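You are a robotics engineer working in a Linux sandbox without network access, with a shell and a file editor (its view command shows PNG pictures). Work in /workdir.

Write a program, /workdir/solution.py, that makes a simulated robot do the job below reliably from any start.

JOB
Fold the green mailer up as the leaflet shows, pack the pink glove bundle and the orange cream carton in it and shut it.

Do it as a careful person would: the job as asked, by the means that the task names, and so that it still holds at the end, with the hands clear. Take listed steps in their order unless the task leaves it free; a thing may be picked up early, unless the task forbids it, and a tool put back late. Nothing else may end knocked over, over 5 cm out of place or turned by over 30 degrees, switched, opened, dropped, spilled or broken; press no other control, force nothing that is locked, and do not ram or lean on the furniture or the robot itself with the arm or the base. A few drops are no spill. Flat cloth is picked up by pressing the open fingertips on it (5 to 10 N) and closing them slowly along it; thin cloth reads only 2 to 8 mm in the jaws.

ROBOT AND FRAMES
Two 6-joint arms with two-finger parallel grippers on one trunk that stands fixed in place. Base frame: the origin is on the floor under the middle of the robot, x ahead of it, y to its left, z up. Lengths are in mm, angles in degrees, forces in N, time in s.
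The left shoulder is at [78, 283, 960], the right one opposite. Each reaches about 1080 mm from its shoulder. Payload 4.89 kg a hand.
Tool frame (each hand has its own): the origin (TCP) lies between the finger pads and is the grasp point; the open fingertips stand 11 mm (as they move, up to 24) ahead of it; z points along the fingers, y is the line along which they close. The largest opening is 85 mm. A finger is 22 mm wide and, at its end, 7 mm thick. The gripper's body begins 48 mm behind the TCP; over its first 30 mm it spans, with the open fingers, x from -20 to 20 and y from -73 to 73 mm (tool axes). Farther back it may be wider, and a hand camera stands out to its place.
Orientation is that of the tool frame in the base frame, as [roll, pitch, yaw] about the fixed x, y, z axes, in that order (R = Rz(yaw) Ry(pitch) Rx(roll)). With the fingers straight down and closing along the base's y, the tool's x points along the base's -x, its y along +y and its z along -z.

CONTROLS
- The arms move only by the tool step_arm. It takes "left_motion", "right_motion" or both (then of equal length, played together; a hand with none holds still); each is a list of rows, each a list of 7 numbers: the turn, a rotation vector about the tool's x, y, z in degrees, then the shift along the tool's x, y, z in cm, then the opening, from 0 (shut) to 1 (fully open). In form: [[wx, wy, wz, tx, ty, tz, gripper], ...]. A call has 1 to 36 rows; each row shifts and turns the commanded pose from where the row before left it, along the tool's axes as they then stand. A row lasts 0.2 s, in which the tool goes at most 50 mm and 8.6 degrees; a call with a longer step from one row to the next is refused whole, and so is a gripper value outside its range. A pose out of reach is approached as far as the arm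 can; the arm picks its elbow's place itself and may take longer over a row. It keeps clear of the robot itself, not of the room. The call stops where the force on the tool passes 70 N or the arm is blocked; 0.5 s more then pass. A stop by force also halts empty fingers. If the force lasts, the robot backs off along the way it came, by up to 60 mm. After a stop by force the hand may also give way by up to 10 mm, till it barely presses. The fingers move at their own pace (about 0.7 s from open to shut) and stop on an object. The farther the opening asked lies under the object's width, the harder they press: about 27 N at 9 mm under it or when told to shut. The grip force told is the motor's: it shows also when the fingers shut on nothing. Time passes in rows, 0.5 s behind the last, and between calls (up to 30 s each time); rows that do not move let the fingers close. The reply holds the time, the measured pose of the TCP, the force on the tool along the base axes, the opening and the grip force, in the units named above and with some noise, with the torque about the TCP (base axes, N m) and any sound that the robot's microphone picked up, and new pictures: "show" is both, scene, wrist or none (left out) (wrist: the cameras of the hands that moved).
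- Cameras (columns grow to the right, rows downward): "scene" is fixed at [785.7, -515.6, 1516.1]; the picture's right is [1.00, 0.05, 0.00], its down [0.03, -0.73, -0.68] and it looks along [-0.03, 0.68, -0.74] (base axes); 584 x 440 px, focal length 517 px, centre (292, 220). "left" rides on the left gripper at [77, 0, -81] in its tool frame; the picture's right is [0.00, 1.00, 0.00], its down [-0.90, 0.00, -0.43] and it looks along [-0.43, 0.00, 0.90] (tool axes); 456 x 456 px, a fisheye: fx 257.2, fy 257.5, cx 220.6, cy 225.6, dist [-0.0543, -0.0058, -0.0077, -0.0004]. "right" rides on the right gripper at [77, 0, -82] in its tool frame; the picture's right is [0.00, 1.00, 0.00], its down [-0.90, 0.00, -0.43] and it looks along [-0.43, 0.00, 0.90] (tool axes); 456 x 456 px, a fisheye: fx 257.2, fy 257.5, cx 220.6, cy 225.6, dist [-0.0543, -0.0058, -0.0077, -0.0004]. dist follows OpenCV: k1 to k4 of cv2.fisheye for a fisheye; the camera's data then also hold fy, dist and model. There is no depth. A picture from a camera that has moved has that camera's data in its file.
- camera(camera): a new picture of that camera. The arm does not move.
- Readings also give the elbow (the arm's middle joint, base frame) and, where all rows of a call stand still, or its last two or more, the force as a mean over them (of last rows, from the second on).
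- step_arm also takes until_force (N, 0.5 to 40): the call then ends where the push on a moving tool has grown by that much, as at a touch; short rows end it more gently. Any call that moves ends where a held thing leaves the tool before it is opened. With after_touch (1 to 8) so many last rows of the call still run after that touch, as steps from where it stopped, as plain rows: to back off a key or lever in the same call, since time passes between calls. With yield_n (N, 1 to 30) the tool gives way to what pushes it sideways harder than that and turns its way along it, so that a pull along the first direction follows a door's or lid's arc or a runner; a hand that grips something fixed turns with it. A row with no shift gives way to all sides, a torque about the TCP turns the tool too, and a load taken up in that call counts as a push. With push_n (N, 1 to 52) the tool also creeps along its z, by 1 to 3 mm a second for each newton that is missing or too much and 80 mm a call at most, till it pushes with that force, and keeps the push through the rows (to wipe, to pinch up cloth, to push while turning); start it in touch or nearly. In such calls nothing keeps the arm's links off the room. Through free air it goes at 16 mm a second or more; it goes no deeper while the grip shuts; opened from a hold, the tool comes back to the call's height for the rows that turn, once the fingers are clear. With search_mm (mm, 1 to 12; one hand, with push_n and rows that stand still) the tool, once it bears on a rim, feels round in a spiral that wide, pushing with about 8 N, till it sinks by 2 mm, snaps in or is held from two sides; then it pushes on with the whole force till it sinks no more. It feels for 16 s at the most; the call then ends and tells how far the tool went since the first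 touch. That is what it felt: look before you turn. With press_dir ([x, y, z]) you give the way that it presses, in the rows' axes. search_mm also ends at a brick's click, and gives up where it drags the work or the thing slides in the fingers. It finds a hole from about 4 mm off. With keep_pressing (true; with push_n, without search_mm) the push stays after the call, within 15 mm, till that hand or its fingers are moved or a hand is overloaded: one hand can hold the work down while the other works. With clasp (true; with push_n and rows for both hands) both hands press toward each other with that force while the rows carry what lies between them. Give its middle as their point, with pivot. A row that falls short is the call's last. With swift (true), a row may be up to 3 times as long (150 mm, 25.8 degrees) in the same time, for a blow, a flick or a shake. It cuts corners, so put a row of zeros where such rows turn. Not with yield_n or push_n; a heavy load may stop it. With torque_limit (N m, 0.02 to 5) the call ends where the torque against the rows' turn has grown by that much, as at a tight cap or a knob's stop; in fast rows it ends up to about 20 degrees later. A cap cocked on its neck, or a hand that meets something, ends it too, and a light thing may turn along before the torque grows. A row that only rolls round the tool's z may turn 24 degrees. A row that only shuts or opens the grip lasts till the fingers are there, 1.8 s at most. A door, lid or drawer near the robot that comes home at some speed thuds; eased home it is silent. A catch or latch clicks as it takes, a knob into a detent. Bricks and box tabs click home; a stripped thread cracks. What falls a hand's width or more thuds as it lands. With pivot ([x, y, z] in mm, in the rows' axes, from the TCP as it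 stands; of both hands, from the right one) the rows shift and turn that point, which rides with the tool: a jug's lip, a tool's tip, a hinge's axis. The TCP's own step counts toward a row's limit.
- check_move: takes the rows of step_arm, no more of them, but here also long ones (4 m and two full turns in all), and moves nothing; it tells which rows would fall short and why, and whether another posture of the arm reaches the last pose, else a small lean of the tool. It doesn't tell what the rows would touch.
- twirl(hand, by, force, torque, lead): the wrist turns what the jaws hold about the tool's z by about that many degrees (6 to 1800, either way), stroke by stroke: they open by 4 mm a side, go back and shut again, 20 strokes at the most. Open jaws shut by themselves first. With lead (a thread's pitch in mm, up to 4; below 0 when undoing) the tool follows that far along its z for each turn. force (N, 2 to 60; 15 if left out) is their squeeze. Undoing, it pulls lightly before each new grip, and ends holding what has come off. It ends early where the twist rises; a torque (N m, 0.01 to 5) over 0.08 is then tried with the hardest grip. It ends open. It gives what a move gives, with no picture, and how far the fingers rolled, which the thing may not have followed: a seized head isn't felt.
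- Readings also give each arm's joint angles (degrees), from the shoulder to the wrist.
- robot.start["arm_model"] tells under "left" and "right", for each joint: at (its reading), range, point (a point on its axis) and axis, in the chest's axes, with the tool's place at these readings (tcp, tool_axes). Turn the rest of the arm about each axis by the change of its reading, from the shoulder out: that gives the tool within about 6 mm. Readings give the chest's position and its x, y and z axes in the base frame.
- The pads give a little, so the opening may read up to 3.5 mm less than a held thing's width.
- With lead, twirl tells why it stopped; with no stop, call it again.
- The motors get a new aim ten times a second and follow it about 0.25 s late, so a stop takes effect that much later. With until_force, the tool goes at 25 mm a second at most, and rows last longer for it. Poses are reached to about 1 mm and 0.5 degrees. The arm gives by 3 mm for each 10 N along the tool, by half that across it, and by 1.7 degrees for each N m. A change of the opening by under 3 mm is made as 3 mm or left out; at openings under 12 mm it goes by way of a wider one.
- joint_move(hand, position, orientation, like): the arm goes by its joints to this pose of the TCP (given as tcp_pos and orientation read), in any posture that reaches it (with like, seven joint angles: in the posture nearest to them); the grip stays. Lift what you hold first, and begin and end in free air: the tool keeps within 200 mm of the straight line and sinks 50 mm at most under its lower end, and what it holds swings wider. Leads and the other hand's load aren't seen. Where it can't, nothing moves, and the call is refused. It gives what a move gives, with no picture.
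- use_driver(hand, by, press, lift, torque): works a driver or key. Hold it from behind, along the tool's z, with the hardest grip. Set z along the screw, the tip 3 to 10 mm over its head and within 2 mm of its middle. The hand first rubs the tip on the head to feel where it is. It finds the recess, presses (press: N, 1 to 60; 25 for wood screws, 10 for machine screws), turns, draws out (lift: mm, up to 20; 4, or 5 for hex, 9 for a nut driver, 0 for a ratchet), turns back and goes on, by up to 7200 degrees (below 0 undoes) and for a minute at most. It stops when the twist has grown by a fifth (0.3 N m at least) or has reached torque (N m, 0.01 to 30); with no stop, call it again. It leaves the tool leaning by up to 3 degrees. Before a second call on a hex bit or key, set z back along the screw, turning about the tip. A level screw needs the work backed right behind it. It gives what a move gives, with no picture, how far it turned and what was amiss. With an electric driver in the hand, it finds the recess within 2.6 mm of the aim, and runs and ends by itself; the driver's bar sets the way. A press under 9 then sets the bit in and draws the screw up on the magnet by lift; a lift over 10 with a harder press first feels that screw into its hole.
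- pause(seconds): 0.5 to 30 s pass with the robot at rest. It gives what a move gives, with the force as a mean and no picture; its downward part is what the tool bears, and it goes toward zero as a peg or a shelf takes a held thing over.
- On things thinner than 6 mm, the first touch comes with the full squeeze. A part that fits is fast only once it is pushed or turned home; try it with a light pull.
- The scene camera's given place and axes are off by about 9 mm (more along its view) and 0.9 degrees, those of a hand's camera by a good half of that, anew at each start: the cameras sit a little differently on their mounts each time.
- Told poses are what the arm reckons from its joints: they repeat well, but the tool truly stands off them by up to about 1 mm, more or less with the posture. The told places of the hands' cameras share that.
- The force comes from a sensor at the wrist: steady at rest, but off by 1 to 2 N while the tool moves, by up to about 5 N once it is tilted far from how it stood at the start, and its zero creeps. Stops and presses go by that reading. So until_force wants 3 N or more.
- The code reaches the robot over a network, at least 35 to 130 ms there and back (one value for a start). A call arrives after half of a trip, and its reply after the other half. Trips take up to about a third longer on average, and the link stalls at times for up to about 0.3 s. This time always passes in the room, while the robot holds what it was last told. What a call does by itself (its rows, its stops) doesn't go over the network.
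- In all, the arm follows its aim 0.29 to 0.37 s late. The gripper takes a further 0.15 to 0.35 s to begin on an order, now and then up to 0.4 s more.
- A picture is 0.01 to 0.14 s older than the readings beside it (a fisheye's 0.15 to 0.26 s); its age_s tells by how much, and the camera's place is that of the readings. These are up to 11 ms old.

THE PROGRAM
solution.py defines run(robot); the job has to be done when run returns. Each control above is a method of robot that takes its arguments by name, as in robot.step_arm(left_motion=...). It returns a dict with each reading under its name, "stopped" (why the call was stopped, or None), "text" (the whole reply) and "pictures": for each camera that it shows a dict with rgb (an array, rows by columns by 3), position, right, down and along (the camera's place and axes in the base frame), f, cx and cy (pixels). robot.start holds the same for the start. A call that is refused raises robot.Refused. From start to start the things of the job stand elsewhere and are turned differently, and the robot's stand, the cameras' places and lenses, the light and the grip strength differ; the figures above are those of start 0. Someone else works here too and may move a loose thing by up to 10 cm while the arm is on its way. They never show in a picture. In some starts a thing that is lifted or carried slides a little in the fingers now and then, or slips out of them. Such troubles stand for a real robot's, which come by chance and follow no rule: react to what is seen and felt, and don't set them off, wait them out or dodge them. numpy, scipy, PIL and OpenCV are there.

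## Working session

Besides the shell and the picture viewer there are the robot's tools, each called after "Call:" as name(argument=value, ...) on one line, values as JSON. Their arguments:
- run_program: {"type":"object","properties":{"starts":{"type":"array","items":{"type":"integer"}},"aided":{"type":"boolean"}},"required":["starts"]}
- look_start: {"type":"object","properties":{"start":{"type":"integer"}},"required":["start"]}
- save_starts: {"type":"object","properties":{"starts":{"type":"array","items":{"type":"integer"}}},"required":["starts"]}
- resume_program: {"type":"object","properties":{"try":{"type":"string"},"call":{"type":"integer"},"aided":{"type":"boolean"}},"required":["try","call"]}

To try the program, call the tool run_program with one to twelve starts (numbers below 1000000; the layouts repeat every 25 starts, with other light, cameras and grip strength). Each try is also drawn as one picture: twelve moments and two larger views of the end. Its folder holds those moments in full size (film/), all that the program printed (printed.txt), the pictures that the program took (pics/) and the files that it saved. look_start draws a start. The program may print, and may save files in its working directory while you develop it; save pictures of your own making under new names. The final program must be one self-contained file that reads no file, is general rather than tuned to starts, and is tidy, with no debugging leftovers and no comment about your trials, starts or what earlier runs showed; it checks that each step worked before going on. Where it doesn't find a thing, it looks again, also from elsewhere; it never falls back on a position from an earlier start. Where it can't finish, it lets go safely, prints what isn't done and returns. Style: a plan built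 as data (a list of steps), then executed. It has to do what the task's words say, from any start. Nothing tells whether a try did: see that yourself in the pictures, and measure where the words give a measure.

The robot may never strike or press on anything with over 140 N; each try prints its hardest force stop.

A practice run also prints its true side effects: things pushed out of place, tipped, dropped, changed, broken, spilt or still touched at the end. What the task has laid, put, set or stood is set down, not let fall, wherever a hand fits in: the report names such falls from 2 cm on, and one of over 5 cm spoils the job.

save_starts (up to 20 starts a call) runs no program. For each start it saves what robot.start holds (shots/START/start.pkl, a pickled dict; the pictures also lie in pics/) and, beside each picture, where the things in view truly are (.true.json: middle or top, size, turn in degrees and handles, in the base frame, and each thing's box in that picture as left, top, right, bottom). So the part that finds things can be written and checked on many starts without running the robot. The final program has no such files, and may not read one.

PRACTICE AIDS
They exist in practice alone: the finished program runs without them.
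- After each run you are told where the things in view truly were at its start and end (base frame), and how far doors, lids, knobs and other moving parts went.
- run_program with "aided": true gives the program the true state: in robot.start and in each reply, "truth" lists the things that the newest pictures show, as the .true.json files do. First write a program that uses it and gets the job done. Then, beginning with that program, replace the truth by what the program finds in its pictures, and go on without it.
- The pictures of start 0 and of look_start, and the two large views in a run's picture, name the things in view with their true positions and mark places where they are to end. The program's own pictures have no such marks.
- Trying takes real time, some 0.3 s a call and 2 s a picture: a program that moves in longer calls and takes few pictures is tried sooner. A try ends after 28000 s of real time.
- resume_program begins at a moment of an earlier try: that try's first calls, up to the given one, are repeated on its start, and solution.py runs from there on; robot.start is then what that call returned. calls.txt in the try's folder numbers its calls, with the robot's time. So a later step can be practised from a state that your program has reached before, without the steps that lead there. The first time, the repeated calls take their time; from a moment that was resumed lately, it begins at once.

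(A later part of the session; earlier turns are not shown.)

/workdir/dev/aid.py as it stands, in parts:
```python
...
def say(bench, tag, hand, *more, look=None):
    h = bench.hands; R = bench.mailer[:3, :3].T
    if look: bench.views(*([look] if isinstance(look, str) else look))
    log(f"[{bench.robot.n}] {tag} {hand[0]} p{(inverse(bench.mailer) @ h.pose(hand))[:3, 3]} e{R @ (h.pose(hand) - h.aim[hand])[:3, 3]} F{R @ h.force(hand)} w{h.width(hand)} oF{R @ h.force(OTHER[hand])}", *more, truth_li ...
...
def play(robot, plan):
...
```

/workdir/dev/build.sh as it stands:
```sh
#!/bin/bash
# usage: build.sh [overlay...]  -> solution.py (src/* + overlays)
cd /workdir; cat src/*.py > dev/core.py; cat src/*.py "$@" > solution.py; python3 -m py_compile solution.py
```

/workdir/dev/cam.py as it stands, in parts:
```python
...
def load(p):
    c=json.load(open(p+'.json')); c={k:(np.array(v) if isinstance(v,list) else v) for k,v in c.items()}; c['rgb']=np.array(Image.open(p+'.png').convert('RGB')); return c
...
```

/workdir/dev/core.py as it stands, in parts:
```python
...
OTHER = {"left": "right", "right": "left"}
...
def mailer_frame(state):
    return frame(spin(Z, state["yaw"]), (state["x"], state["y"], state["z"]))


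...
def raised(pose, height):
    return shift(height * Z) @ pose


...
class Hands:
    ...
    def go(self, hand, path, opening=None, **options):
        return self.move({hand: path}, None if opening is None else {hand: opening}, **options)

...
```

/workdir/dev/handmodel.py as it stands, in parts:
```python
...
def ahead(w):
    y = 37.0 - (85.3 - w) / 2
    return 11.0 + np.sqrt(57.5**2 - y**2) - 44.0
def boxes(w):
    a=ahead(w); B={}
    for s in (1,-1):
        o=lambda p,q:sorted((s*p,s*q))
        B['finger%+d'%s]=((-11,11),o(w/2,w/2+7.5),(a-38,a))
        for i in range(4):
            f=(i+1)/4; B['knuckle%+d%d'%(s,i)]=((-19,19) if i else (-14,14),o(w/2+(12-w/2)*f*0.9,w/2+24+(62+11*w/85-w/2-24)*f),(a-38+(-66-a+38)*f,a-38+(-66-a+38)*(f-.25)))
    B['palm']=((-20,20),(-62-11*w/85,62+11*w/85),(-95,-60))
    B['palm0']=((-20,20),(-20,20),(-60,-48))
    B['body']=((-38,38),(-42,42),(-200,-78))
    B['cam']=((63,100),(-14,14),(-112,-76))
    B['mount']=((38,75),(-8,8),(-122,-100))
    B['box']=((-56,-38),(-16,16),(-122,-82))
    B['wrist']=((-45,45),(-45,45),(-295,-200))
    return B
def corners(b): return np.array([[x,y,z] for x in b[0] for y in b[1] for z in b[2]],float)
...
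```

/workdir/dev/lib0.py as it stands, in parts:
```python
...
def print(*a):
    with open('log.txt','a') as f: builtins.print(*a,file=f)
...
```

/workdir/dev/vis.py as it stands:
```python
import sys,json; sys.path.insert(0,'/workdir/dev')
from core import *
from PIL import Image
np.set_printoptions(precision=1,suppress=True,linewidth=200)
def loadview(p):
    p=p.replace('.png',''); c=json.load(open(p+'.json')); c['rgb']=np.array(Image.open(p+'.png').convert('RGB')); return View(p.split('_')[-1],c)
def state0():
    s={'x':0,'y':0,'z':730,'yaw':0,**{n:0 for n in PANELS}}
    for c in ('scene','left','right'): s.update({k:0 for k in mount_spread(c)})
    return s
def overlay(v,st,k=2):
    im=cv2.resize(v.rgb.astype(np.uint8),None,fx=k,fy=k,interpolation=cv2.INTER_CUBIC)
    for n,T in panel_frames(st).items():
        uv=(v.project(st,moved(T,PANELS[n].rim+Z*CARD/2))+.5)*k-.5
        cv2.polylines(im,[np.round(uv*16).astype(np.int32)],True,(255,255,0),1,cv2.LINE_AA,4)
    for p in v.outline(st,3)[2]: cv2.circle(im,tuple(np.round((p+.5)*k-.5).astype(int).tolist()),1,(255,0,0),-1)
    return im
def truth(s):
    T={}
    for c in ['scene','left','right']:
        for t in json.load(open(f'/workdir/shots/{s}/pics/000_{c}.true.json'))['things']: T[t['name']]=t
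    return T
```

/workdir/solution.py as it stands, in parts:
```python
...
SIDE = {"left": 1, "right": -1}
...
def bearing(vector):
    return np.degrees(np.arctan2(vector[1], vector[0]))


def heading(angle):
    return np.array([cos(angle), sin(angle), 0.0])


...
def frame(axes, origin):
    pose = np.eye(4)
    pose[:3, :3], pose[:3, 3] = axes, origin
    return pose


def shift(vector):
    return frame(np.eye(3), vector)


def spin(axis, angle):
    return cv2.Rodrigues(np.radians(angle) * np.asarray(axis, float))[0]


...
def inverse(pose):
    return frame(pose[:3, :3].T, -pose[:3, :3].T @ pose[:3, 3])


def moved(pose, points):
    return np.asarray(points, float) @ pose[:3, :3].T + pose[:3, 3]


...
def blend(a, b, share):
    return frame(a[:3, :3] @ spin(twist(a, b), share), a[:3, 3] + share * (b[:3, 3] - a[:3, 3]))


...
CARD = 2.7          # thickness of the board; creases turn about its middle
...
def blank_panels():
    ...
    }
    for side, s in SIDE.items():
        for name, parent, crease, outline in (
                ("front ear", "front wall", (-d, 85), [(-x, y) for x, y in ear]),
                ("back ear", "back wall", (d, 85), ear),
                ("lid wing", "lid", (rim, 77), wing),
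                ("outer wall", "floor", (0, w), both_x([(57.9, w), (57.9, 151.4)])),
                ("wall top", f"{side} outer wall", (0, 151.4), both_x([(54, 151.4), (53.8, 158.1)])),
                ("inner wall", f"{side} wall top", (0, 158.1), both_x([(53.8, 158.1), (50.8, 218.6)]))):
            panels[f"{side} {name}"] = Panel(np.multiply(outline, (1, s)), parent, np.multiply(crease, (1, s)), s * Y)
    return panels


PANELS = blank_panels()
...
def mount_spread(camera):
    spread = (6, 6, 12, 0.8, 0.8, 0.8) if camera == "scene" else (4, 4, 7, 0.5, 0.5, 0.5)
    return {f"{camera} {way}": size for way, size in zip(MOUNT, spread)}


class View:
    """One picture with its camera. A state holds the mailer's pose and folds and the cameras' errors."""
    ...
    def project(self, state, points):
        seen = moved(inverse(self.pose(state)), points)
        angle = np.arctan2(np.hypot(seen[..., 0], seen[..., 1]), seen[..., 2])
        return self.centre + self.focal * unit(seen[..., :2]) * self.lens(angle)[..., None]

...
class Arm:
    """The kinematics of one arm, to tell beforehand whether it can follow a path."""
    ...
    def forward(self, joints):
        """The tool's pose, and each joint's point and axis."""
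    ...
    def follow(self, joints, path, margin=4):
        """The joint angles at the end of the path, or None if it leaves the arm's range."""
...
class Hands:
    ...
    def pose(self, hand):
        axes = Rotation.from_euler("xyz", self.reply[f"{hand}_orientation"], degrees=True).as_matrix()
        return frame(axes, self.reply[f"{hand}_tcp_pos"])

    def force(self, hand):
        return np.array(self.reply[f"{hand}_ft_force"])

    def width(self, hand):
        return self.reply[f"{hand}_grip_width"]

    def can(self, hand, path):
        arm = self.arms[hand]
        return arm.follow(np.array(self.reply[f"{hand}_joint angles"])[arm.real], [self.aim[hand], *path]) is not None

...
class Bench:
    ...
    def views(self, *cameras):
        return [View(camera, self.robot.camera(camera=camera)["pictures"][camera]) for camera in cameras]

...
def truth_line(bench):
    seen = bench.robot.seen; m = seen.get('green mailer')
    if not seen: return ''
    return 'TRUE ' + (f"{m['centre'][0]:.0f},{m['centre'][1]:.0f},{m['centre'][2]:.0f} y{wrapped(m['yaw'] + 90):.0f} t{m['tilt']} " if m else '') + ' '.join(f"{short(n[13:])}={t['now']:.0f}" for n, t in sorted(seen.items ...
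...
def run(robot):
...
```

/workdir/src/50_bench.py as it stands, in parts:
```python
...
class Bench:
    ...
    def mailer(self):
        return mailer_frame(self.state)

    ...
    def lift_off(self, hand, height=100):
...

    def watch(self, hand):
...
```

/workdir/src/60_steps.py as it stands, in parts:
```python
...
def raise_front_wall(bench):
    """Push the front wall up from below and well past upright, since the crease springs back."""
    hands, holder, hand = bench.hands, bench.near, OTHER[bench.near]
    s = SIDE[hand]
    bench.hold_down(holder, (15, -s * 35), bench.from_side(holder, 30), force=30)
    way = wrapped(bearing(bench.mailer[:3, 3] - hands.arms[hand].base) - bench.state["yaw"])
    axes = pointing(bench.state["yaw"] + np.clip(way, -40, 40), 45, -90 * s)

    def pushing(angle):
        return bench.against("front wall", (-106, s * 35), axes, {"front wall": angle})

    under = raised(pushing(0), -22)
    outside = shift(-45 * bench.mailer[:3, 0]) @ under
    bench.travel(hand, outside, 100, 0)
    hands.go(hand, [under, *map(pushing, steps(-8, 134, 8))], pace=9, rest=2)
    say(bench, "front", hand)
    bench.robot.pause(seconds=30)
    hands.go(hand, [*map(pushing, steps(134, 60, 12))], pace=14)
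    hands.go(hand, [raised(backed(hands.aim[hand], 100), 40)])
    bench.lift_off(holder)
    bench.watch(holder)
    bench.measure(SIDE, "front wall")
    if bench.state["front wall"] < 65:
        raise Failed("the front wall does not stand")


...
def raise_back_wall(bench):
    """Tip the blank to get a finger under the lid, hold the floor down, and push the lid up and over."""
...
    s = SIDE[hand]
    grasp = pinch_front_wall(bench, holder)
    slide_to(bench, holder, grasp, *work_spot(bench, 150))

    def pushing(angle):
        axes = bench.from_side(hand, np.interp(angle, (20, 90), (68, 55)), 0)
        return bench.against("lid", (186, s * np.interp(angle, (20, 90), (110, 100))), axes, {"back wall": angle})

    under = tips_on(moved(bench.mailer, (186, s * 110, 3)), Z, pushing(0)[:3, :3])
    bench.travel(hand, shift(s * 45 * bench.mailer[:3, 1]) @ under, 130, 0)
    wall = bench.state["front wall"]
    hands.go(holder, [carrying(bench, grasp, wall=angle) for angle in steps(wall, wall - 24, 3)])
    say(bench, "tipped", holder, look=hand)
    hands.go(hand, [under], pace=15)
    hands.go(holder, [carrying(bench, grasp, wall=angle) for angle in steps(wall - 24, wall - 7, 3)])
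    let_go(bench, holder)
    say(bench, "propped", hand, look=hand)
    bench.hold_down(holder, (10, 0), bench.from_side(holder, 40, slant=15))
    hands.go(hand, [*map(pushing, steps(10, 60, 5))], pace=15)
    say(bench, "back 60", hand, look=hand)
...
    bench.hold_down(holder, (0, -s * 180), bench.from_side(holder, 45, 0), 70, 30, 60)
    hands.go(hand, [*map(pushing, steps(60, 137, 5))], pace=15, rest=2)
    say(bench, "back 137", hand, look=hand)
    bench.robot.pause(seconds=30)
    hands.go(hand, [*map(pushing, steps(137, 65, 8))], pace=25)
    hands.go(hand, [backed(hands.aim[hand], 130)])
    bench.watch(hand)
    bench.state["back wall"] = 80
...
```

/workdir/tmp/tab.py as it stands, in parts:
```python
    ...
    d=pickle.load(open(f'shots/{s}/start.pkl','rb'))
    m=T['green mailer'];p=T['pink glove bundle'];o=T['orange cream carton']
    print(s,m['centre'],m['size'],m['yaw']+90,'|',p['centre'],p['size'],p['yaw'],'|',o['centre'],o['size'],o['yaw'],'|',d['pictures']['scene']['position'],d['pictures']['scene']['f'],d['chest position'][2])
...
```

```bash
cd /workdir && cat > dev/sim.py <<'E'
"""Rough local stand-in (my own guess at the physics) for checking geometry and program logic.
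usage: sim.py START [solution.py]  -> tmp/sim/START/log.txt"""
import sys,os,pickle,importlib.util; sys.path.insert(0,'/workdir/dev')
os.environ['OMP_NUM_THREADS']=os.environ['OPENBLAS_NUM_THREADS']='1'
import mujoco
from vis import *; import handmodel as hm
cv2.setNumThreads(1)
EDGE=json.load(open('/workdir/dev/edges.json')) if os.path.exists('/workdir/dev/edges.json') else {}
f=lambda v:' '.join('%.6f'%x for x in np.ravel(v)); mm=lambda v:f(np.asarray(v,float)/1000)
quat=lambda R:np.roll(Rotation.from_matrix(R).as_quat(),1)
def log(*a):
    with open('log.txt','a') as o: print(*a,file=o)
class Sim:
    class Refused(Exception): pass
    def __init__(s,n):
        s.rng=np.random.default_rng(n); n%=25
        st=pickle.load(open(f'/workdir/shots/{n}/start.pkl','rb')); T=truth(n); m=T['green mailer']; s.st=st
        ea=0 if m['centre'][1]<-150 else 45; c=np.array(m['centre']); off=EDGE.get(str(n),c@heading(ea)-140)
        s.E=frame(spin(Z,ea),c+heading(ea)*(off-c@heading(ea))); s.E[2,3]=730
        s.arms={h:Arm(st,h) for h in SIDE}; s.q={h:a.rest.copy() for h,a in s.arms.items()}
        s.cmd={h:frame(Rotation.from_euler('xyz',st[h+'_orientation'],degrees=True).as_matrix(),st[h+'_tcp_pos']) for h in SIDE}
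        s.mount={h:inverse(s.cmd[h])@View(h,st['pictures'][h]).told for h in SIDE}
        s.err={k:s.rng.normal()*v*.7 for c in ('scene',*SIDE) for k,v in mount_spread(c).items()}
        assets=''; s.len={}
        def body(name):
            nonlocal assets
            p=PANELS[name]; r=p.rim; assets+=f'<mesh name="{name}" vertex="{mm(np.vstack([r,r+CARD*Z]))}"/>'
            if p.parent:
                d=(r-p.crease)@p.outward; s.len[name]=np.ptp(r[d<.1]@p.axis)
                head=f'<body name="{name}"><joint name="{name}" pos="{mm(p.crease)}" axis="{f(p.axis)}" damping="0.004" armature="2e-5" stiffness="1" range="-100 {100 if "top" in name else 172}"/>'
            else: head=f'<body name="{name}" pos="{mm([c[0],c[1],730])}" euler="0 0 {m["yaw"]+90}"><freejoint name="floor"/>'
            return head+f'<geom name="{name}" type="mesh" mesh="{name}" density="170" friction=".3"/>'+''.join(body(k) for k,v in PANELS.items() if v.parent==name)+'</body>'
        W=body('floor'); act=''
        W+=f'<geom name="table" type="box" size=".4 .9 .015" pos="{mm(moved(s.E,(400,-200,-15)))}" euler="0 0 {ea}" friction=".3"/>'
        a,b=T['pink glove bundle'],T['orange cream carton']; s.boxes={'tray':((110,300,4),(45,65,110)),a['name']:(a['size'],(190,90,140)),b['name']:(b['size'],(205,105,40))}
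        for nme,p,yaw in (('tray',[*(np.add(a['centre'],b['centre'])/2)[:2],732],a['yaw']),(a['name'],a['centre'],a['yaw']),(b['name'],np.add(b['centre'],[0,0,.5]),b['yaw'])):
            W+=f'<body name="{nme}" pos="{mm(p)}" euler="0 0 {yaw}"><freejoint name="{nme}"/><geom name="{nme}" type="box" size="{mm(np.divide(s.boxes[nme][0],2))}" mass=".04" friction=".4"/></body>'
        for h in SIDE:
            g=lambda k,b,fr=.5:f'<geom name="{h}:{k}" type="box" pos="{mm(np.mean(b,1))}" size="{mm(np.ptp(b,axis=1)/2)}" mass=".02" friction="{fr}" contype="{2 if h=="left" else 4}" conaffinity="{5 if h=="left" else 3}"/>'
            B=hm.boxes(0); W+=f'<body name="{h}" gravcomp="1" pos="{mm(s.cmd[h][:3,3])}" quat="{f(quat(s.cmd[h][:3,:3]))}"><joint name="{h}" type="free"/><inertial pos="0 0 0" mass="1" diaginertia=".01 .01 .01"/>'+''.join(g(k,b) for k,b in B.items() if 'finger' not in k)
            for sg in (1,-1):
                W+=f'<body name="{h}{sg}" gravcomp="1"><joint name="{h}{sg}" type="slide" axis="0 {sg} 0" range="0 .0425" damping="60" armature=".2"/>'+g('finger%+d'%sg,B['finger%+d'%sg],.65)+'</body>'
                act+=f'<position name="{h}{sg}" joint="{h}{sg}" kp="20000" forcerange="-27 27"/>'
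            W+='</body>'
        eq=''.join(f'<joint joint1="{h}1" joint2="{h}-1" solref=".004 1"/>' for h in SIDE)
        ex=''.join(f'<exclude body1="{h} outer wall" body2="{h} inner wall"/>' for h in SIDE)
        s.m=M=mujoco.MjModel.from_xml_string(f'<mujoco><option timestep=".002" integrator="implicitfast" cone="elliptic" impratio="10"><flag multiccd="enable"/></option><default><geom solref=".004 1" solimp=".98 .999 .0005"/></default><asset>{assets}</asset><worldbody>{W}</worldbody><contact>{ex}</contact><equality>{eq}</equality><actuator>{act}</actuator></mujoco>')
        s.d=mujoco.MjData(M); s.w={h:85. for h in SIDE}; s.wc=dict(s.w); s.keep={}; s.top={k:0 for k in s.len}; s.extra=dict(s.top); s.t=0; s.n=0; s.latched=set(); s.sound=''
        for h in SIDE:
            j=M.joint(h); M.dof_damping[j.dofadr[0]:j.dofadr[0]+6]=[120]*3+[1.3]*3
            for sg in (1,-1): s.d.joint(f'{h}{sg}').qpos=.0425
        s.hits={}; mujoco.mj_forward(M,s.d); s.tick(10); s.start={**st,**s.reply(),'pictures':{c:s.picture(c) for c in ('scene',*SIDE)}}; s.film=[]
    def pose(s,n): b=s.d.body(n); return frame(b.xmat.reshape(3,3),b.xpos*1000)
    def force(s,h):
        F=np.zeros(3); w=np.zeros(6); root=s.m.body(h).id; c=s.d.contact; r=s.m.body_rootid[s.m.geom_bodyid[c.geom]]
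        for i in np.flatnonzero((r==root).any(1)):
            mujoco.mj_contactForce(s.m,s.d,i,w); F+=(1 if r[i,1]==root else -1)*(w[:3]@c.frame[i].reshape(3,3))
        return F
    def creases(s,hold=0):
        for k,L in s.len.items():
            j=s.m.joint(k); a=np.degrees(s.d.qpos[j.qposadr[0]]); top=s.top[k]=max(s.top[k],a,3)
            if hold and a>top-6 and top>60: s.extra[k]+=(.07*top-s.extra[k])*(1-np.exp(-hold/12))
            rest=max(0,.61*(top-12)); stiff=np.interp(top,(3,25,60),(.17,.275,.18))*L/170/np.radians(top-rest); rest+=s.extra[k]
            if k.split()[0] in s.latched and 'wall' in k: rest,stiff=90,3
            j.stiffness[0]=stiff; s.m.qpos_spring[j.qposadr[0]]=np.radians(rest)
        for h,sg in SIDE.items():
            p=moved(inverse(s.pose('floor'))@s.pose(h+' inner wall'),(0,sg*218.6,CARD/2))
            if h not in s.latched and abs(sg*p[1]-81.6)<2 and p[2]<6.5: s.latched.add(h); s.sound='sound: a click'
    def tick(s,n=1):
        M,D=s.m,s.d
        for _ in range(n):
            s.creases(); s.t+=.04
            for h in SIDE:
                if h in s.keep: s.cmd[h]=shift(s.keep[h][1]*np.clip(2*.04*(s.keep[h][0]+s.force(h)@s.keep[h][1]),-1,1))@s.cmd[h]
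                if s.wc[h]!=s.w[h] or s.t<.1:
                    s.wc[h]+=np.clip(s.w[h]-s.wc[h],-5,5)
                    for k,b in hm.boxes(max(s.wc[h],s.width(h)-5)).items():
                        if 'finger' in k: M.body(h+k[6:].lstrip('+')).pos[2]=(b[2][1]-hm.ahead(0))/1000
                        else: g=M.geom(f'{h}:{k}'); g.pos=np.mean(b,1)/1000; g.size=np.ptp(b,axis=1)/2000
                    for sg in (1,-1): D.actuator(f'{h}{sg}').ctrl=s.wc[h]/2000
            M.opt.disableflags|=int(mujoco.mjtDisableBit.mjDSBL_MIDPHASE)
            for _ in range(4):
                for h in SIDE:
                    P=s.pose(h); D.body(h).xfrc_applied=np.r_[3.3*(s.cmd[h]-P)[:3,3],34*cv2.Rodrigues(s.cmd[h][:3,:3]@P[:3,:3].T)[0].ravel()]
                mujoco.mj_step(M,D,5)
            for a,b in {tuple(g) for g in D.contact.geom.tolist()}:
                a,b=sorted((M.geom(a).name,M.geom(b).name),key=lambda x:':' not in x)
                if (':' in a and ('finger' not in a or ':' in b or b in('table','tray'))) or ('tray' in (a,b) and (a in PANELS or b in PANELS)): s.hits[a.rstrip('+-0123')+'~'+b]=1
    def width(s,h): return float(s.d.joint(h+'1').qpos[0]+s.d.joint(h+'-1').qpos[0])*1000
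    def reply(s,stopped=None):
        r={'stopped':stopped,'text':s.sound,'t':s.t,'pictures':{}}; s.sound=''; s.n+=1
        for h in SIDE:
            P=s.pose(h); r.update({h+'_tcp_pos':P[:3,3].tolist(),h+'_orientation':Rotation.from_matrix(P[:3,:3]).as_euler('xyz',degrees=True).tolist(),h+'_ft_force':s.force(h).tolist(),h+'_moment':[0,0,0],h+'_grip_width':round(s.width(h),1),h+'_joint angles':np.insert(s.q[h],2,0).tolist()})
        if s.hits: log(f'   !! [{s.n-1}] HIT',*s.hits); s.hits={}
        return r
    def step_arm(s,left_motion=None,right_motion=None,until_force=None,push_n=None,press_dir=(0,0,1),keep_pressing=False,show=None):
        R={h:np.array(m) for h,m in (('left',left_motion),('right',right_motion)) if m is not None}; stopped=None; F0={h:s.force(h) for h in R}
        for h,r in R.items():
            assert 1<=len(r)<=36 and np.linalg.norm(r[:,3:6],axis=1).max()<=5 and np.linalg.norm(r[:,:3],axis=1).max()<=8.6 and 0<=r[:,6].min() and r[:,6].max()<=1
            s.keep.pop(h,None)
            if push_n: s.keep[h]=(push_n,s.cmd[h][:3,:3]@press_dir)
        for i in range(len(r)):
            k=max(5,int(max(np.linalg.norm(R[h][i,3:6]) for h in R)*10)) if until_force else 5
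            D={h:frame(spin(R[h][i,:3],1),R[h][i,3:6]*10) for h in R}
            for h in R:
                s.w[h]=R[h][i,6]*85; q=s.arms[h].follow(s.q[h],[s.cmd[h],s.cmd[h]@D[h]],0)
                if q is None: s.hits[f'{h}:OUT-OF-REACH']=1
                else: s.q[h]=q
                if not R[h][i,:6].any(): k=max(k,int(abs(s.w[h]-s.wc[h])/5)+1)
            P={h:s.arms[h].forward(s.q[h])[1] for h in SIDE}; P={h:np.vstack([np.linspace(p[j],p[j+1],6) for j in (2,3,4)]) for h,p in P.items()}
            if np.linalg.norm(P['left'][:,None]-P['right'],axis=2).min()<130: s.hits['ARMS-NEAR']=1
            for h,p in P.items():
                if p[:,2].min()<800: s.hits[h+':WRIST-LOW']=1
                if ((p[:,0]<150)&(abs(p[:,1])<480)&(p[:,2]<1030)).any(): s.hits[h+':CHEST']=1
            for j in range(k):
                for h in R: s.cmd[h]=s.cmd[h]@inverse(blend(np.eye(4),D[h],j/k))@blend(np.eye(4),D[h],(j+1)/k)
                s.tick()
                if any(np.linalg.norm(s.force(h))>70 for h in SIDE): stopped='force over 70 N'
                if until_force and any(np.linalg.norm(s.force(h)-F0[h])>until_force for h in R): stopped='touch'
                if stopped: break
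            if stopped: break
        if stopped:
            for h in SIDE:
                if h not in s.keep: s.cmd[h]=s.pose(h)
        s.tick(8)
        if not keep_pressing:
            for h in R: s.keep.pop(h,None)
        return s.reply(stopped)
    def pause(s,seconds): s.creases(seconds); s.t+=seconds; s.tick(3); return s.reply()
    def picture(s,c):
        p=dict(s.st['pictures'][c])
        if c!='scene': T=s.pose(c)@s.mount[c]; p.update(position=T[:3,3],right=T[:3,0],down=T[:3,1],along=T[:3,2])
        v=View(c,p); eye=v.pose(s.err)[:3,3]; k=3; im=np.full((v.rgb.shape[0]*k,v.rgb.shape[1]*k,3),(100,98,82),np.uint8); polys=[]
        def dense(P,n=6): return np.vstack([np.linspace(a,b,n,endpoint=False) for a,b in zip(P,np.roll(P,-1,0))])
        def draw(P,col): cv2.fillPoly(im,[np.round(((v.project(s.err,P)+.5)*k-.5)*16).astype(np.int32)],[int(x) for x in col],shift=4)
        def box(T,b,col): C=moved(T,hm.corners(b)); return [(dense(C[list(q)]),col) for q in ((0,1,3,2),(4,5,7,6),(0,1,5,4),(2,3,7,6),(0,2,6,4),(1,3,7,5))]
        draw(dense(moved(s.E,[(0,-1100,0),(800,-1100,0),(800,600,0),(0,600,0)]),80),(155,125,85))
        for n,(size,col) in s.boxes.items():
            B=box(s.pose(n),[(-x/2,x/2) for x in size],col)
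            if n=='tray': [draw(*b) for b in B]
            else: polys+=B
        for n,P in PANELS.items():
            T=s.pose(n); B=[(moved(T,P.rim+Z*z),np.array((62,100,72))*(.6+.4*abs(T[2,2]))) for z in np.linspace(0,CARD,5)]
            if B[0][0][:,2].max()<735: [draw(*b) for b in B]
            else: polys+=B
        for h in SIDE:
            for n,b in hm.boxes(s.width(h)).items():
                if h!=c or n[:3] in('fin','knu'): polys+=box(s.pose(h),b,(30,30,30))
        for P,col in sorted(polys,key=lambda q:-np.linalg.norm(q[0].mean(0)-eye)): draw(P,col)
        im=cv2.GaussianBlur(cv2.resize(im,None,fx=1/k,fy=1/k,interpolation=cv2.INTER_AREA),(0,0),.6)
        p['rgb']=np.clip(im+s.rng.normal(0,2,im.shape),0,255).astype(np.uint8); return p
    def truth(s):
        def thing(n,b): T=s.pose(b); return {'name':n,'centre':T[:3,3].round(),'yaw':bearing(T[:,0])-(90 if b=='floor' else 0),'tilt':round(np.degrees(np.arccos(min(1,T[2,2]))))}
        return [thing('green mailer','floor')]+[thing(n,n) for n in s.boxes]+[{'name':'green mailer '+k,'now':np.degrees(s.d.joint(k).qpos[0])} for k in s.len]
    def camera(s,camera):
        r=s.reply(); r['pictures']={camera:s.picture(camera)}; r['truth']=s.truth(); Image.fromarray(r['pictures'][camera]['rgb']).save(f'{s.n-1:03d}_{camera}.png'); return r
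if __name__=='__main__':
    n=int(sys.argv[1]); path=os.path.abspath(sys.argv[2] if len(sys.argv)>2 else '/workdir/solution.py'); d=f'/workdir/tmp/sim/{n}'; os.system(f'rm -rf {d}; mkdir -p {d}'); os.chdir(d)
    spec=importlib.util.spec_from_file_location('sol',path); sol=importlib.util.module_from_spec(spec); spec.loader.exec_module(sol)
    sol.run(Sim(n))
E
time python3 dev/sim.py 14; cat tmp/sim/14/log.txt
```

```text
[16] seen 692.0,109.0,730.1 y37.0 misfit 0.000 0.000 0.000 0.000 0.000 0.000 0.000 TRUE 692,109,730 y37 t0 
== [16] t=22 done survey
edge [592.2   9.4 730.1] 44.953840602941106 n.p 426 [ 0.1  1.3  5.3 -0.3  0.9 -0.3] [ 1.   7.4 -0.2  0.  -0.2  0.1]
[19] seen 692.0,109.0,730.1 y37.0 misfit 0.000 0.000 TRUE 692,109,730 y37 t0 
[21] touch l p[10.  -0.  13.7] e[0. 0. 0.] F[-0. -0. 14.] w85.0 oF[0. 0. 0.] 0.01041984467894963 
[22] dragged l p[-64.7  29.8  13.7] e[0. 0. 0.] F[ 3.6 -1.3 14. ] w85.0 oF[0. 0. 0.] 
[26] seen 620.3,86.8,730.1 y43.7 misfit 0.000 0.000 TRUE 620,87,730 y44 t0 
== [26] t=32 done slide_to_edge
[31] front r p[-40.9 -34.2  56.2] e[-0.5  0.3  0.9] F[-1.5  0.9  3.1] w0.1 oF[ 1.   2.4 30.7] 
[39] seen 620.6,87.9,730.1 y44.3 fw=81.7 misfit 0.000 0.000 0.000 TRUE 621,88,730 y44 t0 fw=82
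== [39] t=84 done raise_front_wall
[42] pinched l p[-65.   43.3  50. ] e[-0.  -0.6 -9.2] F[-0.1 -0.  -0.2] w2.5 oF[0. 0. 0.] 
   !! [44] HIT right:box~pink glove bundle
   !! [45] HIT right:box~pink glove bundle
[46] tipped l p[-87.4  43.5  41.9] e[ 0.4 -0.4 -8.9] F[ 0.1 -0.  -0.3] w2.4 oF[-0.4  1.7 34.5] TRUE 639,162,741 y-1 t5 fw=62
   !! [47] HIT right:box~pink glove bundle
   !! [48] HIT right:box~pink glove bundle
   !! [49] HIT right:box~pink glove bundle
   !! [50] HIT right:box~pink glove bundle
[51] propped r p[ 185.9 -133.1   32.7] e[-0.1 -0.6 10.4] F[-0.5 -2.  34.3] w-0.0 oF[0. 0. 0.] TRUE 643,163,741 y-0 t10 fw=82
   !! [52] HIT right:box~pink glove bundle
   !! [53] HIT right:box~pink glove bundle
   !! [54] HIT right:box~pink glove bundle
Traceback (most recent call last):
  File "/workdir/solution.py", line 862, in play
    step(bench, *args); snapshot(bench)
    ~~~~^^^^^^^^^^^^^^
  File "/workdir/solution.py", line 778, in raise_back_wall
    bench.hold_down(holder, (10, 0), bench.from_side(holder, 40, slant=15))
    ~~~~~~~~~~~~~~~^^^^^^^^^^^^^^^^^^^^^^^^^^^^^^^^^^^^^^^^^^^^^^^^^^^^^^^^
  File "/workdir/solution.py", line 604, in hold_down
    raise Failed("the mailer is not held down")
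sol.Failed: the mailer is not held down

real	0m14.072s
user	0m13.695s
sys	0m0.211s
```

```bash
cd /workdir && python3 - <<'E'
import re
p='src/60_steps.py'; s=open(p).read()
s=s.replace('''    hands, holder, hand = bench.hands, bench.near, OTHER[bench.near]
    s = SIDE[hand]
    grasp = pinch''','''    holder = "right" if moved(inverse(bench.edge), bench.tray)[:, 1].mean() < 0 else "left"
    hands, hand = bench.hands, OTHER[holder]
    s = SIDE[hand]
    grasp = pinch''')
open(p,'w').write(s)
p='src/50_bench.py'; s=open(p).read()
s=s.replace('''height)], pace=30)
''','''height)], pace=30, rest=1)
        say(self, "lifted", hand)
        self.hands.aim[hand] = self.hands.pose(hand)
''')
open(p,'w').write(s)
p='src/60_steps.py'; s=open(p).read()
s=s.replace('''    hands.go(holder, [raised(hands.aim[holder], 20), shift(-s * 170 * bench.mailer[:3, 1]) @ raised(hands.aim[holder], 80)])''','''    bench.lift_off(holder, 25)
    hands.go(holder, [shift(-s * 170 * bench.mailer[:3, 1]) @ raised(hands.aim[holder], 55)])''')
open(p,'w').write(s)
E
cat > dev/x1.py <<'E'
def run(robot):
    play(robot, [(survey,), (slide_to_edge,), (raise_front_wall,), (raise_back_wall,), (fold_ear,'left','front'), (fold_ear,'left','back')])
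E
dev/build.sh dev/aid.py dev/x1.py; (python3 dev/sim.py 14 & python3 dev/sim.py 22; wait); tail -n +11 tmp/sim/14/log.txt; grep -E '!!|==|rror|Fail' tmp/sim/22/log.txt
```

```text
[35] lifted l p[ 15.   46.7 118. ] e[ 0.  -0.8 -9. ] F[0. 0. 0.] w-0.0 oF[0. 0. 0.] 
[39] seen 620.3,87.9,730.1 y44.2 fw=81.7 misfit 0.000 0.000 0.000 TRUE 620,88,730 y44 t0 fw=82
== [39] t=85 done raise_front_wall
[42] pinched r p[-64.9 -43.9  59.3] e[-0.  0.  0.] F[-0.  0.  0.] w2.5 oF[0. 0. 0.] 
[46] tipped r p[-87.7 -43.9  50.7] e[ 0.   0.  -0.1] F[-4.  -0.7 -1.9] w1.7 oF[0. 0. 0.] TRUE 648,165,734 y0 t4 fw=62
[51] propped l p[186.  132.5  22.3] e[-0.  0.  0.] F[0. 0. 0.] w0.0 oF[0. 0. 0.] TRUE 647,165,730 y-0 t0 fw=82
[56] back 60 l p[132.2 125.4 119.1] e[-0.  0.  0.] F[0. 0. 0.] w0.0 oF[-0.2 -0.7 25. ] TRUE 647,166,730 y-0 t0 fw=82
[57] lifted r p[  6.  -14.9  43. ] e[ 0.1  0.5 -7.6] F[0. 0. 0.] w-0.0 oF[0. 0. 0.] 
[63] back 137 l p[-29.3 119.9 113.1] e[-0.  0.  0.] F[0. 0. 0.] w0.0 oF[-0.1  0.1 32.4] TRUE 647,165,730 y0 t0 fw=82
[70] seen 646.6,165.6,730.1 y0.1 fw=81.9 bw=-0.0 misfit 0.000 0.000 0.000 TRUE 647,165,730 y0 t0 fw=82
Traceback (most recent call last):
  File "/workdir/solution.py", line 866, in play
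    step(bench, *args); snapshot(bench)
    ~~~~^^^^^^^^^^^^^^
  File "/workdir/solution.py", line 796, in raise_back_wall
    raise Failed("the back wall does not stand")
sol.Failed: the back wall does not stand

    raise Failed(f"the {hand} hand cannot reach its next place")
sol.Failed: the right hand cannot reach its next place
```

```bash
cd /workdir && sed -i 's/wall - 24/wall - 35/g' src/60_steps.py && dev/build.sh dev/aid.py dev/x1.py; python3 dev/sim.py 14; tail -n +15 tmp/sim/14/log.txt
```

```text
[46] tipped r p[-96.6 -43.9  44. ] e[0.  0.  0.1] F[-0.5  0.4  1.3] w2.3 oF[0. 0. 0.] TRUE 646,166,746 y0 t15 fw=62
[51] propped l p[186.  132.5  22.2] e[ 0.   0.  -0.1] F[ 0.   0.  -0.2] w-0.0 oF[0. 0. 0.] TRUE 647,167,738 y0 t8 fw=82
[56] back 60 l p[132.5 125.8 118.7] e[ 0.3  0.4 -0.4] F[ 0.9  1.3 -1.2] w-0.0 oF[ 0.5 -1.5 25. ] TRUE 648,167,730 y-0 t0 bw=56 fw=82 llw=15 l=2
   !! [57] HIT left:knuckle~left lid wing
[57] lifted r p[  6.  -15.   43.3] e[-0.2  0.6 -7.4] F[-0.3 -0.2  0.6] w-0.0 oF[ 0.3  0.3 -0.4] 
[63] back 137 l p[-29.3 119.9 113.1] e[-0.  0.  0.] F[0. 0. 0.] w0.0 oF[-0.2 -0.5 32. ] TRUE 605,129,730 y13 t0 bw=24 fw=82 llw=6
[70] seen 640.8,159.7,730.1 y-0.2 fw=19.7 bw=32.9 misfit 0.188 0.383 0.147 TRUE 605,129,730 y13 t0 bw=24 fw=82 llw=6
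Traceback (most recent call last):
  File "/workdir/solution.py", line 866, in play
    step(bench, *args); snapshot(bench)
    ~~~~^^^^^^^^^^^^^^
  File "/workdir/solution.py", line 796, in raise_back_wall
    raise Failed("the back wall does not stand")
sol.Failed: the back wall does not stand
```

Call:
run_program(starts=[14], aided=true)

```text
start 14: the program ran to its end; ended at 38 s after 23 calls; force stops 0; side effects: none; picture: runs/012_start14/film.png
truly, at the start (base frame, mm): green mailer middle [692.0, 109.0, 731.0], turned -53.0 degrees; pink glove bundle middle [896.0, -92.0, 743.0], turned -47.0 degrees; green mailer inside top [696.0, 112.0, 733.0], turned -53.0 degrees; orange cream carton middle [998.0, 5.0, 743.0], turned -47.0 degrees; green mailer left back ear middle [697.0, 249.0, 731.0], turned to 0.0 degrees (shut 90.0, open 0.0); green mailer left lid wing middle [773.0, 294.0, 731.0], turned to 0.0 degrees (shut 90.0, open 0.0); green mailer left wall top middle [600.0, 234.0, 731.0], turned to 0.0 degrees (shut 90.0, open 0.0); green mailer left outer wall middle [621.0, 206.0, 731.0], turned to -0.0 degrees (shut 90.0, open 0.0); green mailer left inner wall middle [580.0, 261.0, 731.0], turned to 0.0 degrees (shut 90.0, open 0.0); green mailer back wall middle [763.0, 162.0, 731.0], turned to -0.0 degrees (shut 90.0, open 0.0); green mailer lid middle [833.0, 213.0, 731.0], turned to -0.0 degrees (shut 90.0, open 0.0); green mailer tuck flap middle [899.0, 262.0, 731.0], turned to -0.0 degrees (shut 90.0, open 0.0); green mailer left front ear middle [557.0, 146.0, 731.0], turned to -0.0 degrees (shut 90.0, open 0.0); green mailer right lid wing middle [893.0, 133.0, 731.0], turned to 0.0 degrees (shut 90.0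, open 0.0); green mailer right back ear middle [827.0, 72.0, 731.0], turned to 0.0 degrees (shut 90.0, open 0.0); green mailer front wall middle [622.0, 57.0, 731.0], turned to 0.0 degrees (shut 90.0, open 0.0)
truly, at the end (base frame, mm): green mailer middle [633.0, 95.0, 731.0], turned -49.0 degrees; pink glove bundle middle [896.0, -92.0, 743.0], turned -47.0 degrees; green mailer inside top [636.0, 97.0, 733.0], turned -49.0 degrees; orange cream carton middle [998.0, 5.0, 743.0], turned -47.0 degrees; green mailer back wall middle [699.0, 153.0, 731.0], turned to -0.0 degrees (shut 90.0, open 0.0); green mailer front wall middle [567.0, 37.0, 732.0], turned to 0.1 degrees (shut 90.0, open 0.0); green mailer left outer wall middle [554.0, 185.0, 732.0], turned to 0.0 degrees (shut 90.0, open 0.0); green mailer right outer wall middle [712.0, 4.0, 732.0], turned to 0.0 degrees (shut 90.0, open 0.0); green mailer left back ear middle [626.0, 234.0, 732.0], turned to 0.0 degrees (shut 90.0, open 0.0); green mailer left front ear middle [495.0, 120.0, 732.0], turned to 0.0 degrees (shut 90.0, open 0.0); green mailer right back ear middle [771.0, 69.0, 732.0], turned to 0.1 degrees (shut 90.0, open 0.0); green mailer right front ear middle [640.0, -45.0, 732.0], turned to 0.0 degrees (shut 90.0, open 0.0); green mailer left wall top middle [531.0, 211.0, 732.0], turned to -0.0 degrees (shut 90.0, open 0.0); green mailer right wall top middle [735.0, -22.0, 732.0], turned to 0.0 degrees (shut 90.0, open 0.0); green mailer lid middle [764.0, 210.0, 731.0], turned to 0.0 degrees (shut 90.0, open 0.0); green mailer left inner wall middle [508.0, 237.0, 732.0], turned to -0.0 degrees (shut 90.0, open 0.0)
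truly, parts that move: green mailer left back ear turns from 90 (shut) to 0 (open) degrees: 0 at the start, 0 to 0 on the way, 0 at the end; green mailer left lid wing turns from 90 (shut) to 0 (open) degrees: 0 at the start, 0 to 0 on the way, 0 at the end; green mailer left wall top turns from 90 (shut) to 0 (open) degrees: 0 at the start, 0 to 0 on the way, -0 at the end; green mailer left outer wall turns from 90 (shut) to 0 (open) degrees: -0 at the start, -0 to -0 on the way, 0 at the end; green mailer left inner wall turns from 90 (shut) to 0 (open) degrees: 0 at the start, 0 to 0 on the way, -0 at the end; green mailer back wall turns from 90 (shut) to 0 (open) degrees: -0 at the start, -0 to -0 on the way, -0 at the end; green mailer lid turns from 90 (shut) to 0 (open) degrees: -0 at the start, -0 to -0 on the way, 0 at the end; green mailer tuck flap turns from 90 (shut) to 0 (open) degrees: -0 at the start, -0 to -0 on the way, -0 at the end
```

```bash
cd /workdir && cat runs/012_start14/log.txt; ls runs/012_start14/pics | tr '\n' ' '; cat > dev/fits.py <<'E'
# usage: fits.py RUNDIR [call numbers...] -> tmp/a.png overlay of the program's fits
import sys,glob,pickle; sys.path.insert(0,'/workdir/dev')
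from vis import *
def records(p):
    out=[]
    with open(p,'rb') as f:
        while True:
            try: out.append(pickle.load(f))
            except EOFError: return out
def fits(d):
    P=[(p,np.array(json.load(open(p[:-4]+'.json'))['position'])) for p in sorted(glob.glob(d+'/pics/*.png'))]
    out=[]
    for n,cams,st in records(d+'/fits.pkl'):
        hand=[(c,[p for p,pos in P if p.endswith(c+'.png') and np.linalg.norm(pos-T[:3,3])<.06][-1]) for c,T in cams if c!='scene']
        num=lambda p:int(p.split('/')[-1].split('_')[0])
        sc=[p for p,_ in P if p.endswith('scene.png')]
        sc=min(sc,key=lambda p:abs(num(p)-(num(hand[0][1])-1 if cams[0][0]=='scene' else num(hand[-1][1])+2)))
        out.append((n,[sc]+[p for c,p in hand],st))
    return out
if __name__=='__main__':
    ims=[]
    for n,ps,st in fits(sys.argv[1]):
        if len(sys.argv)>2 and str(n) not in sys.argv[2:]: continue
        for p in ps:
            v=loadview(p); k=1.5 if v.camera=='scene' else 1.15; im=overlay(v,st,k)
            if v.camera=='scene':
                u,w=(v.project(st,mailer_frame(st)[:3,3]+40*Z)*k).astype(int); u=np.clip(u,262,im.shape[1]-262); w=np.clip(w,262,im.shape[0]-262); im=im[w-262:w+262,u-262:u+262]
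            im=im[:524,:524].copy(); cv2.putText(im,f'{n} '+p.split('/')[-1],(4,14),0,.45,(255,255,255)); ims.append(im)
    ims+=[ims[0]*0]*(-len(ims)%3)
    Image.fromarray(np.vstack([np.hstack(ims[i:i+3]) for i in range(0,len(ims),3)])).save('/workdir/tmp/a.png')
E
python3 dev/fits.py runs/012_start14
```

```text
[16] seen 692.4,109.1,729.9 y36.5 misfit 0.002 0.003 0.002 0.005 0.004 0.003 0.000 TRUE 692,109,731 y37 t0 
== [16] t=25 done survey
edge [601.1  18.  729.9] 44.957554534363865 n.p 438 [ 3.8  3.2 -3.4  0.2 -0.1  0.4] [ 1.7 -4.6  3.8  0.3 -0.3 -0.3]
[19] seen 692.8,108.9,729.9 y36.5 misfit 0.000 0.003 TRUE 692,109,731 y37 t0 
[21] touch l p[ 9.7 -0.6 14.3] e[0. 0. 0.] F[-2.3  3.2 13.9] w85.7 oF[ 0.2  0.6 -0.2] 0.5545348789057698 
[22] dragged l p[-52.2  29.7  13.7] e[0. 0. 0.] F[ 3.7 -2.   8.9] w86.4 oF[ 0.2  0.5 -0.1] 
   [23] stopped stopped in row 3 (left hand): the held thing left the tool; the commanded pose is now the measured one
Traceback (most recent call last):
  File "solution.py", line 866, in play
    step(bench, *args); snapshot(bench)
    ~~~~^^^^^^^^^^^^^^
  File "solution.py", line 676, in slide_to_edge
    bench.lift_off(hand, 40)
    ~~~~~~~~~~~~~~^^^^^^^^^^
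  File "solution.py", line 607, in lift_off
    self.hands.go(hand, [raised(self.hands.aim[hand], height)], pace=30, rest=1)
    ~~~~~~~~~~~~~^^^^^^^^^^^^^^^^^^^^^^^^^^^^^^^^^^^^^^^^^^^^^^^^^^^^^^^^^^^^^^^
  File "solution.py", line 511, in go
    return self.move({hand: path}, None if opening is None else {hand: opening}, **options)
           ~~~~~~~~~^^^^^^^^^^^^^^^^^^^^^^^^^^^^^^^^^^^^^^^^^^^^^^^^^^^^^^^^^^^^^^^^^^^^^^^
  File "solution.py", line 507, in move
    raise Failed(stopped or "a hand fell short of its aim")
<run_path>.Failed: stopped in row 3 (left hand): the held thing left the tool; the commanded pose is now the measured one

000_left.json 000_left.png 000_right.json 000_right.png 000_scene.json 000_scene.png 001_scene.json 001_scene.png 003_left.json 003_left.png 006_left.json 006_left.png 008_left.json 008_left.png 012_right.json 012_right.png 015_right.json 015_right.png 017_right.json 017_right.png 020_scene.json 020_scene.png 022_scene.json 022_scene.png 023_left.json 023_left.png 
```

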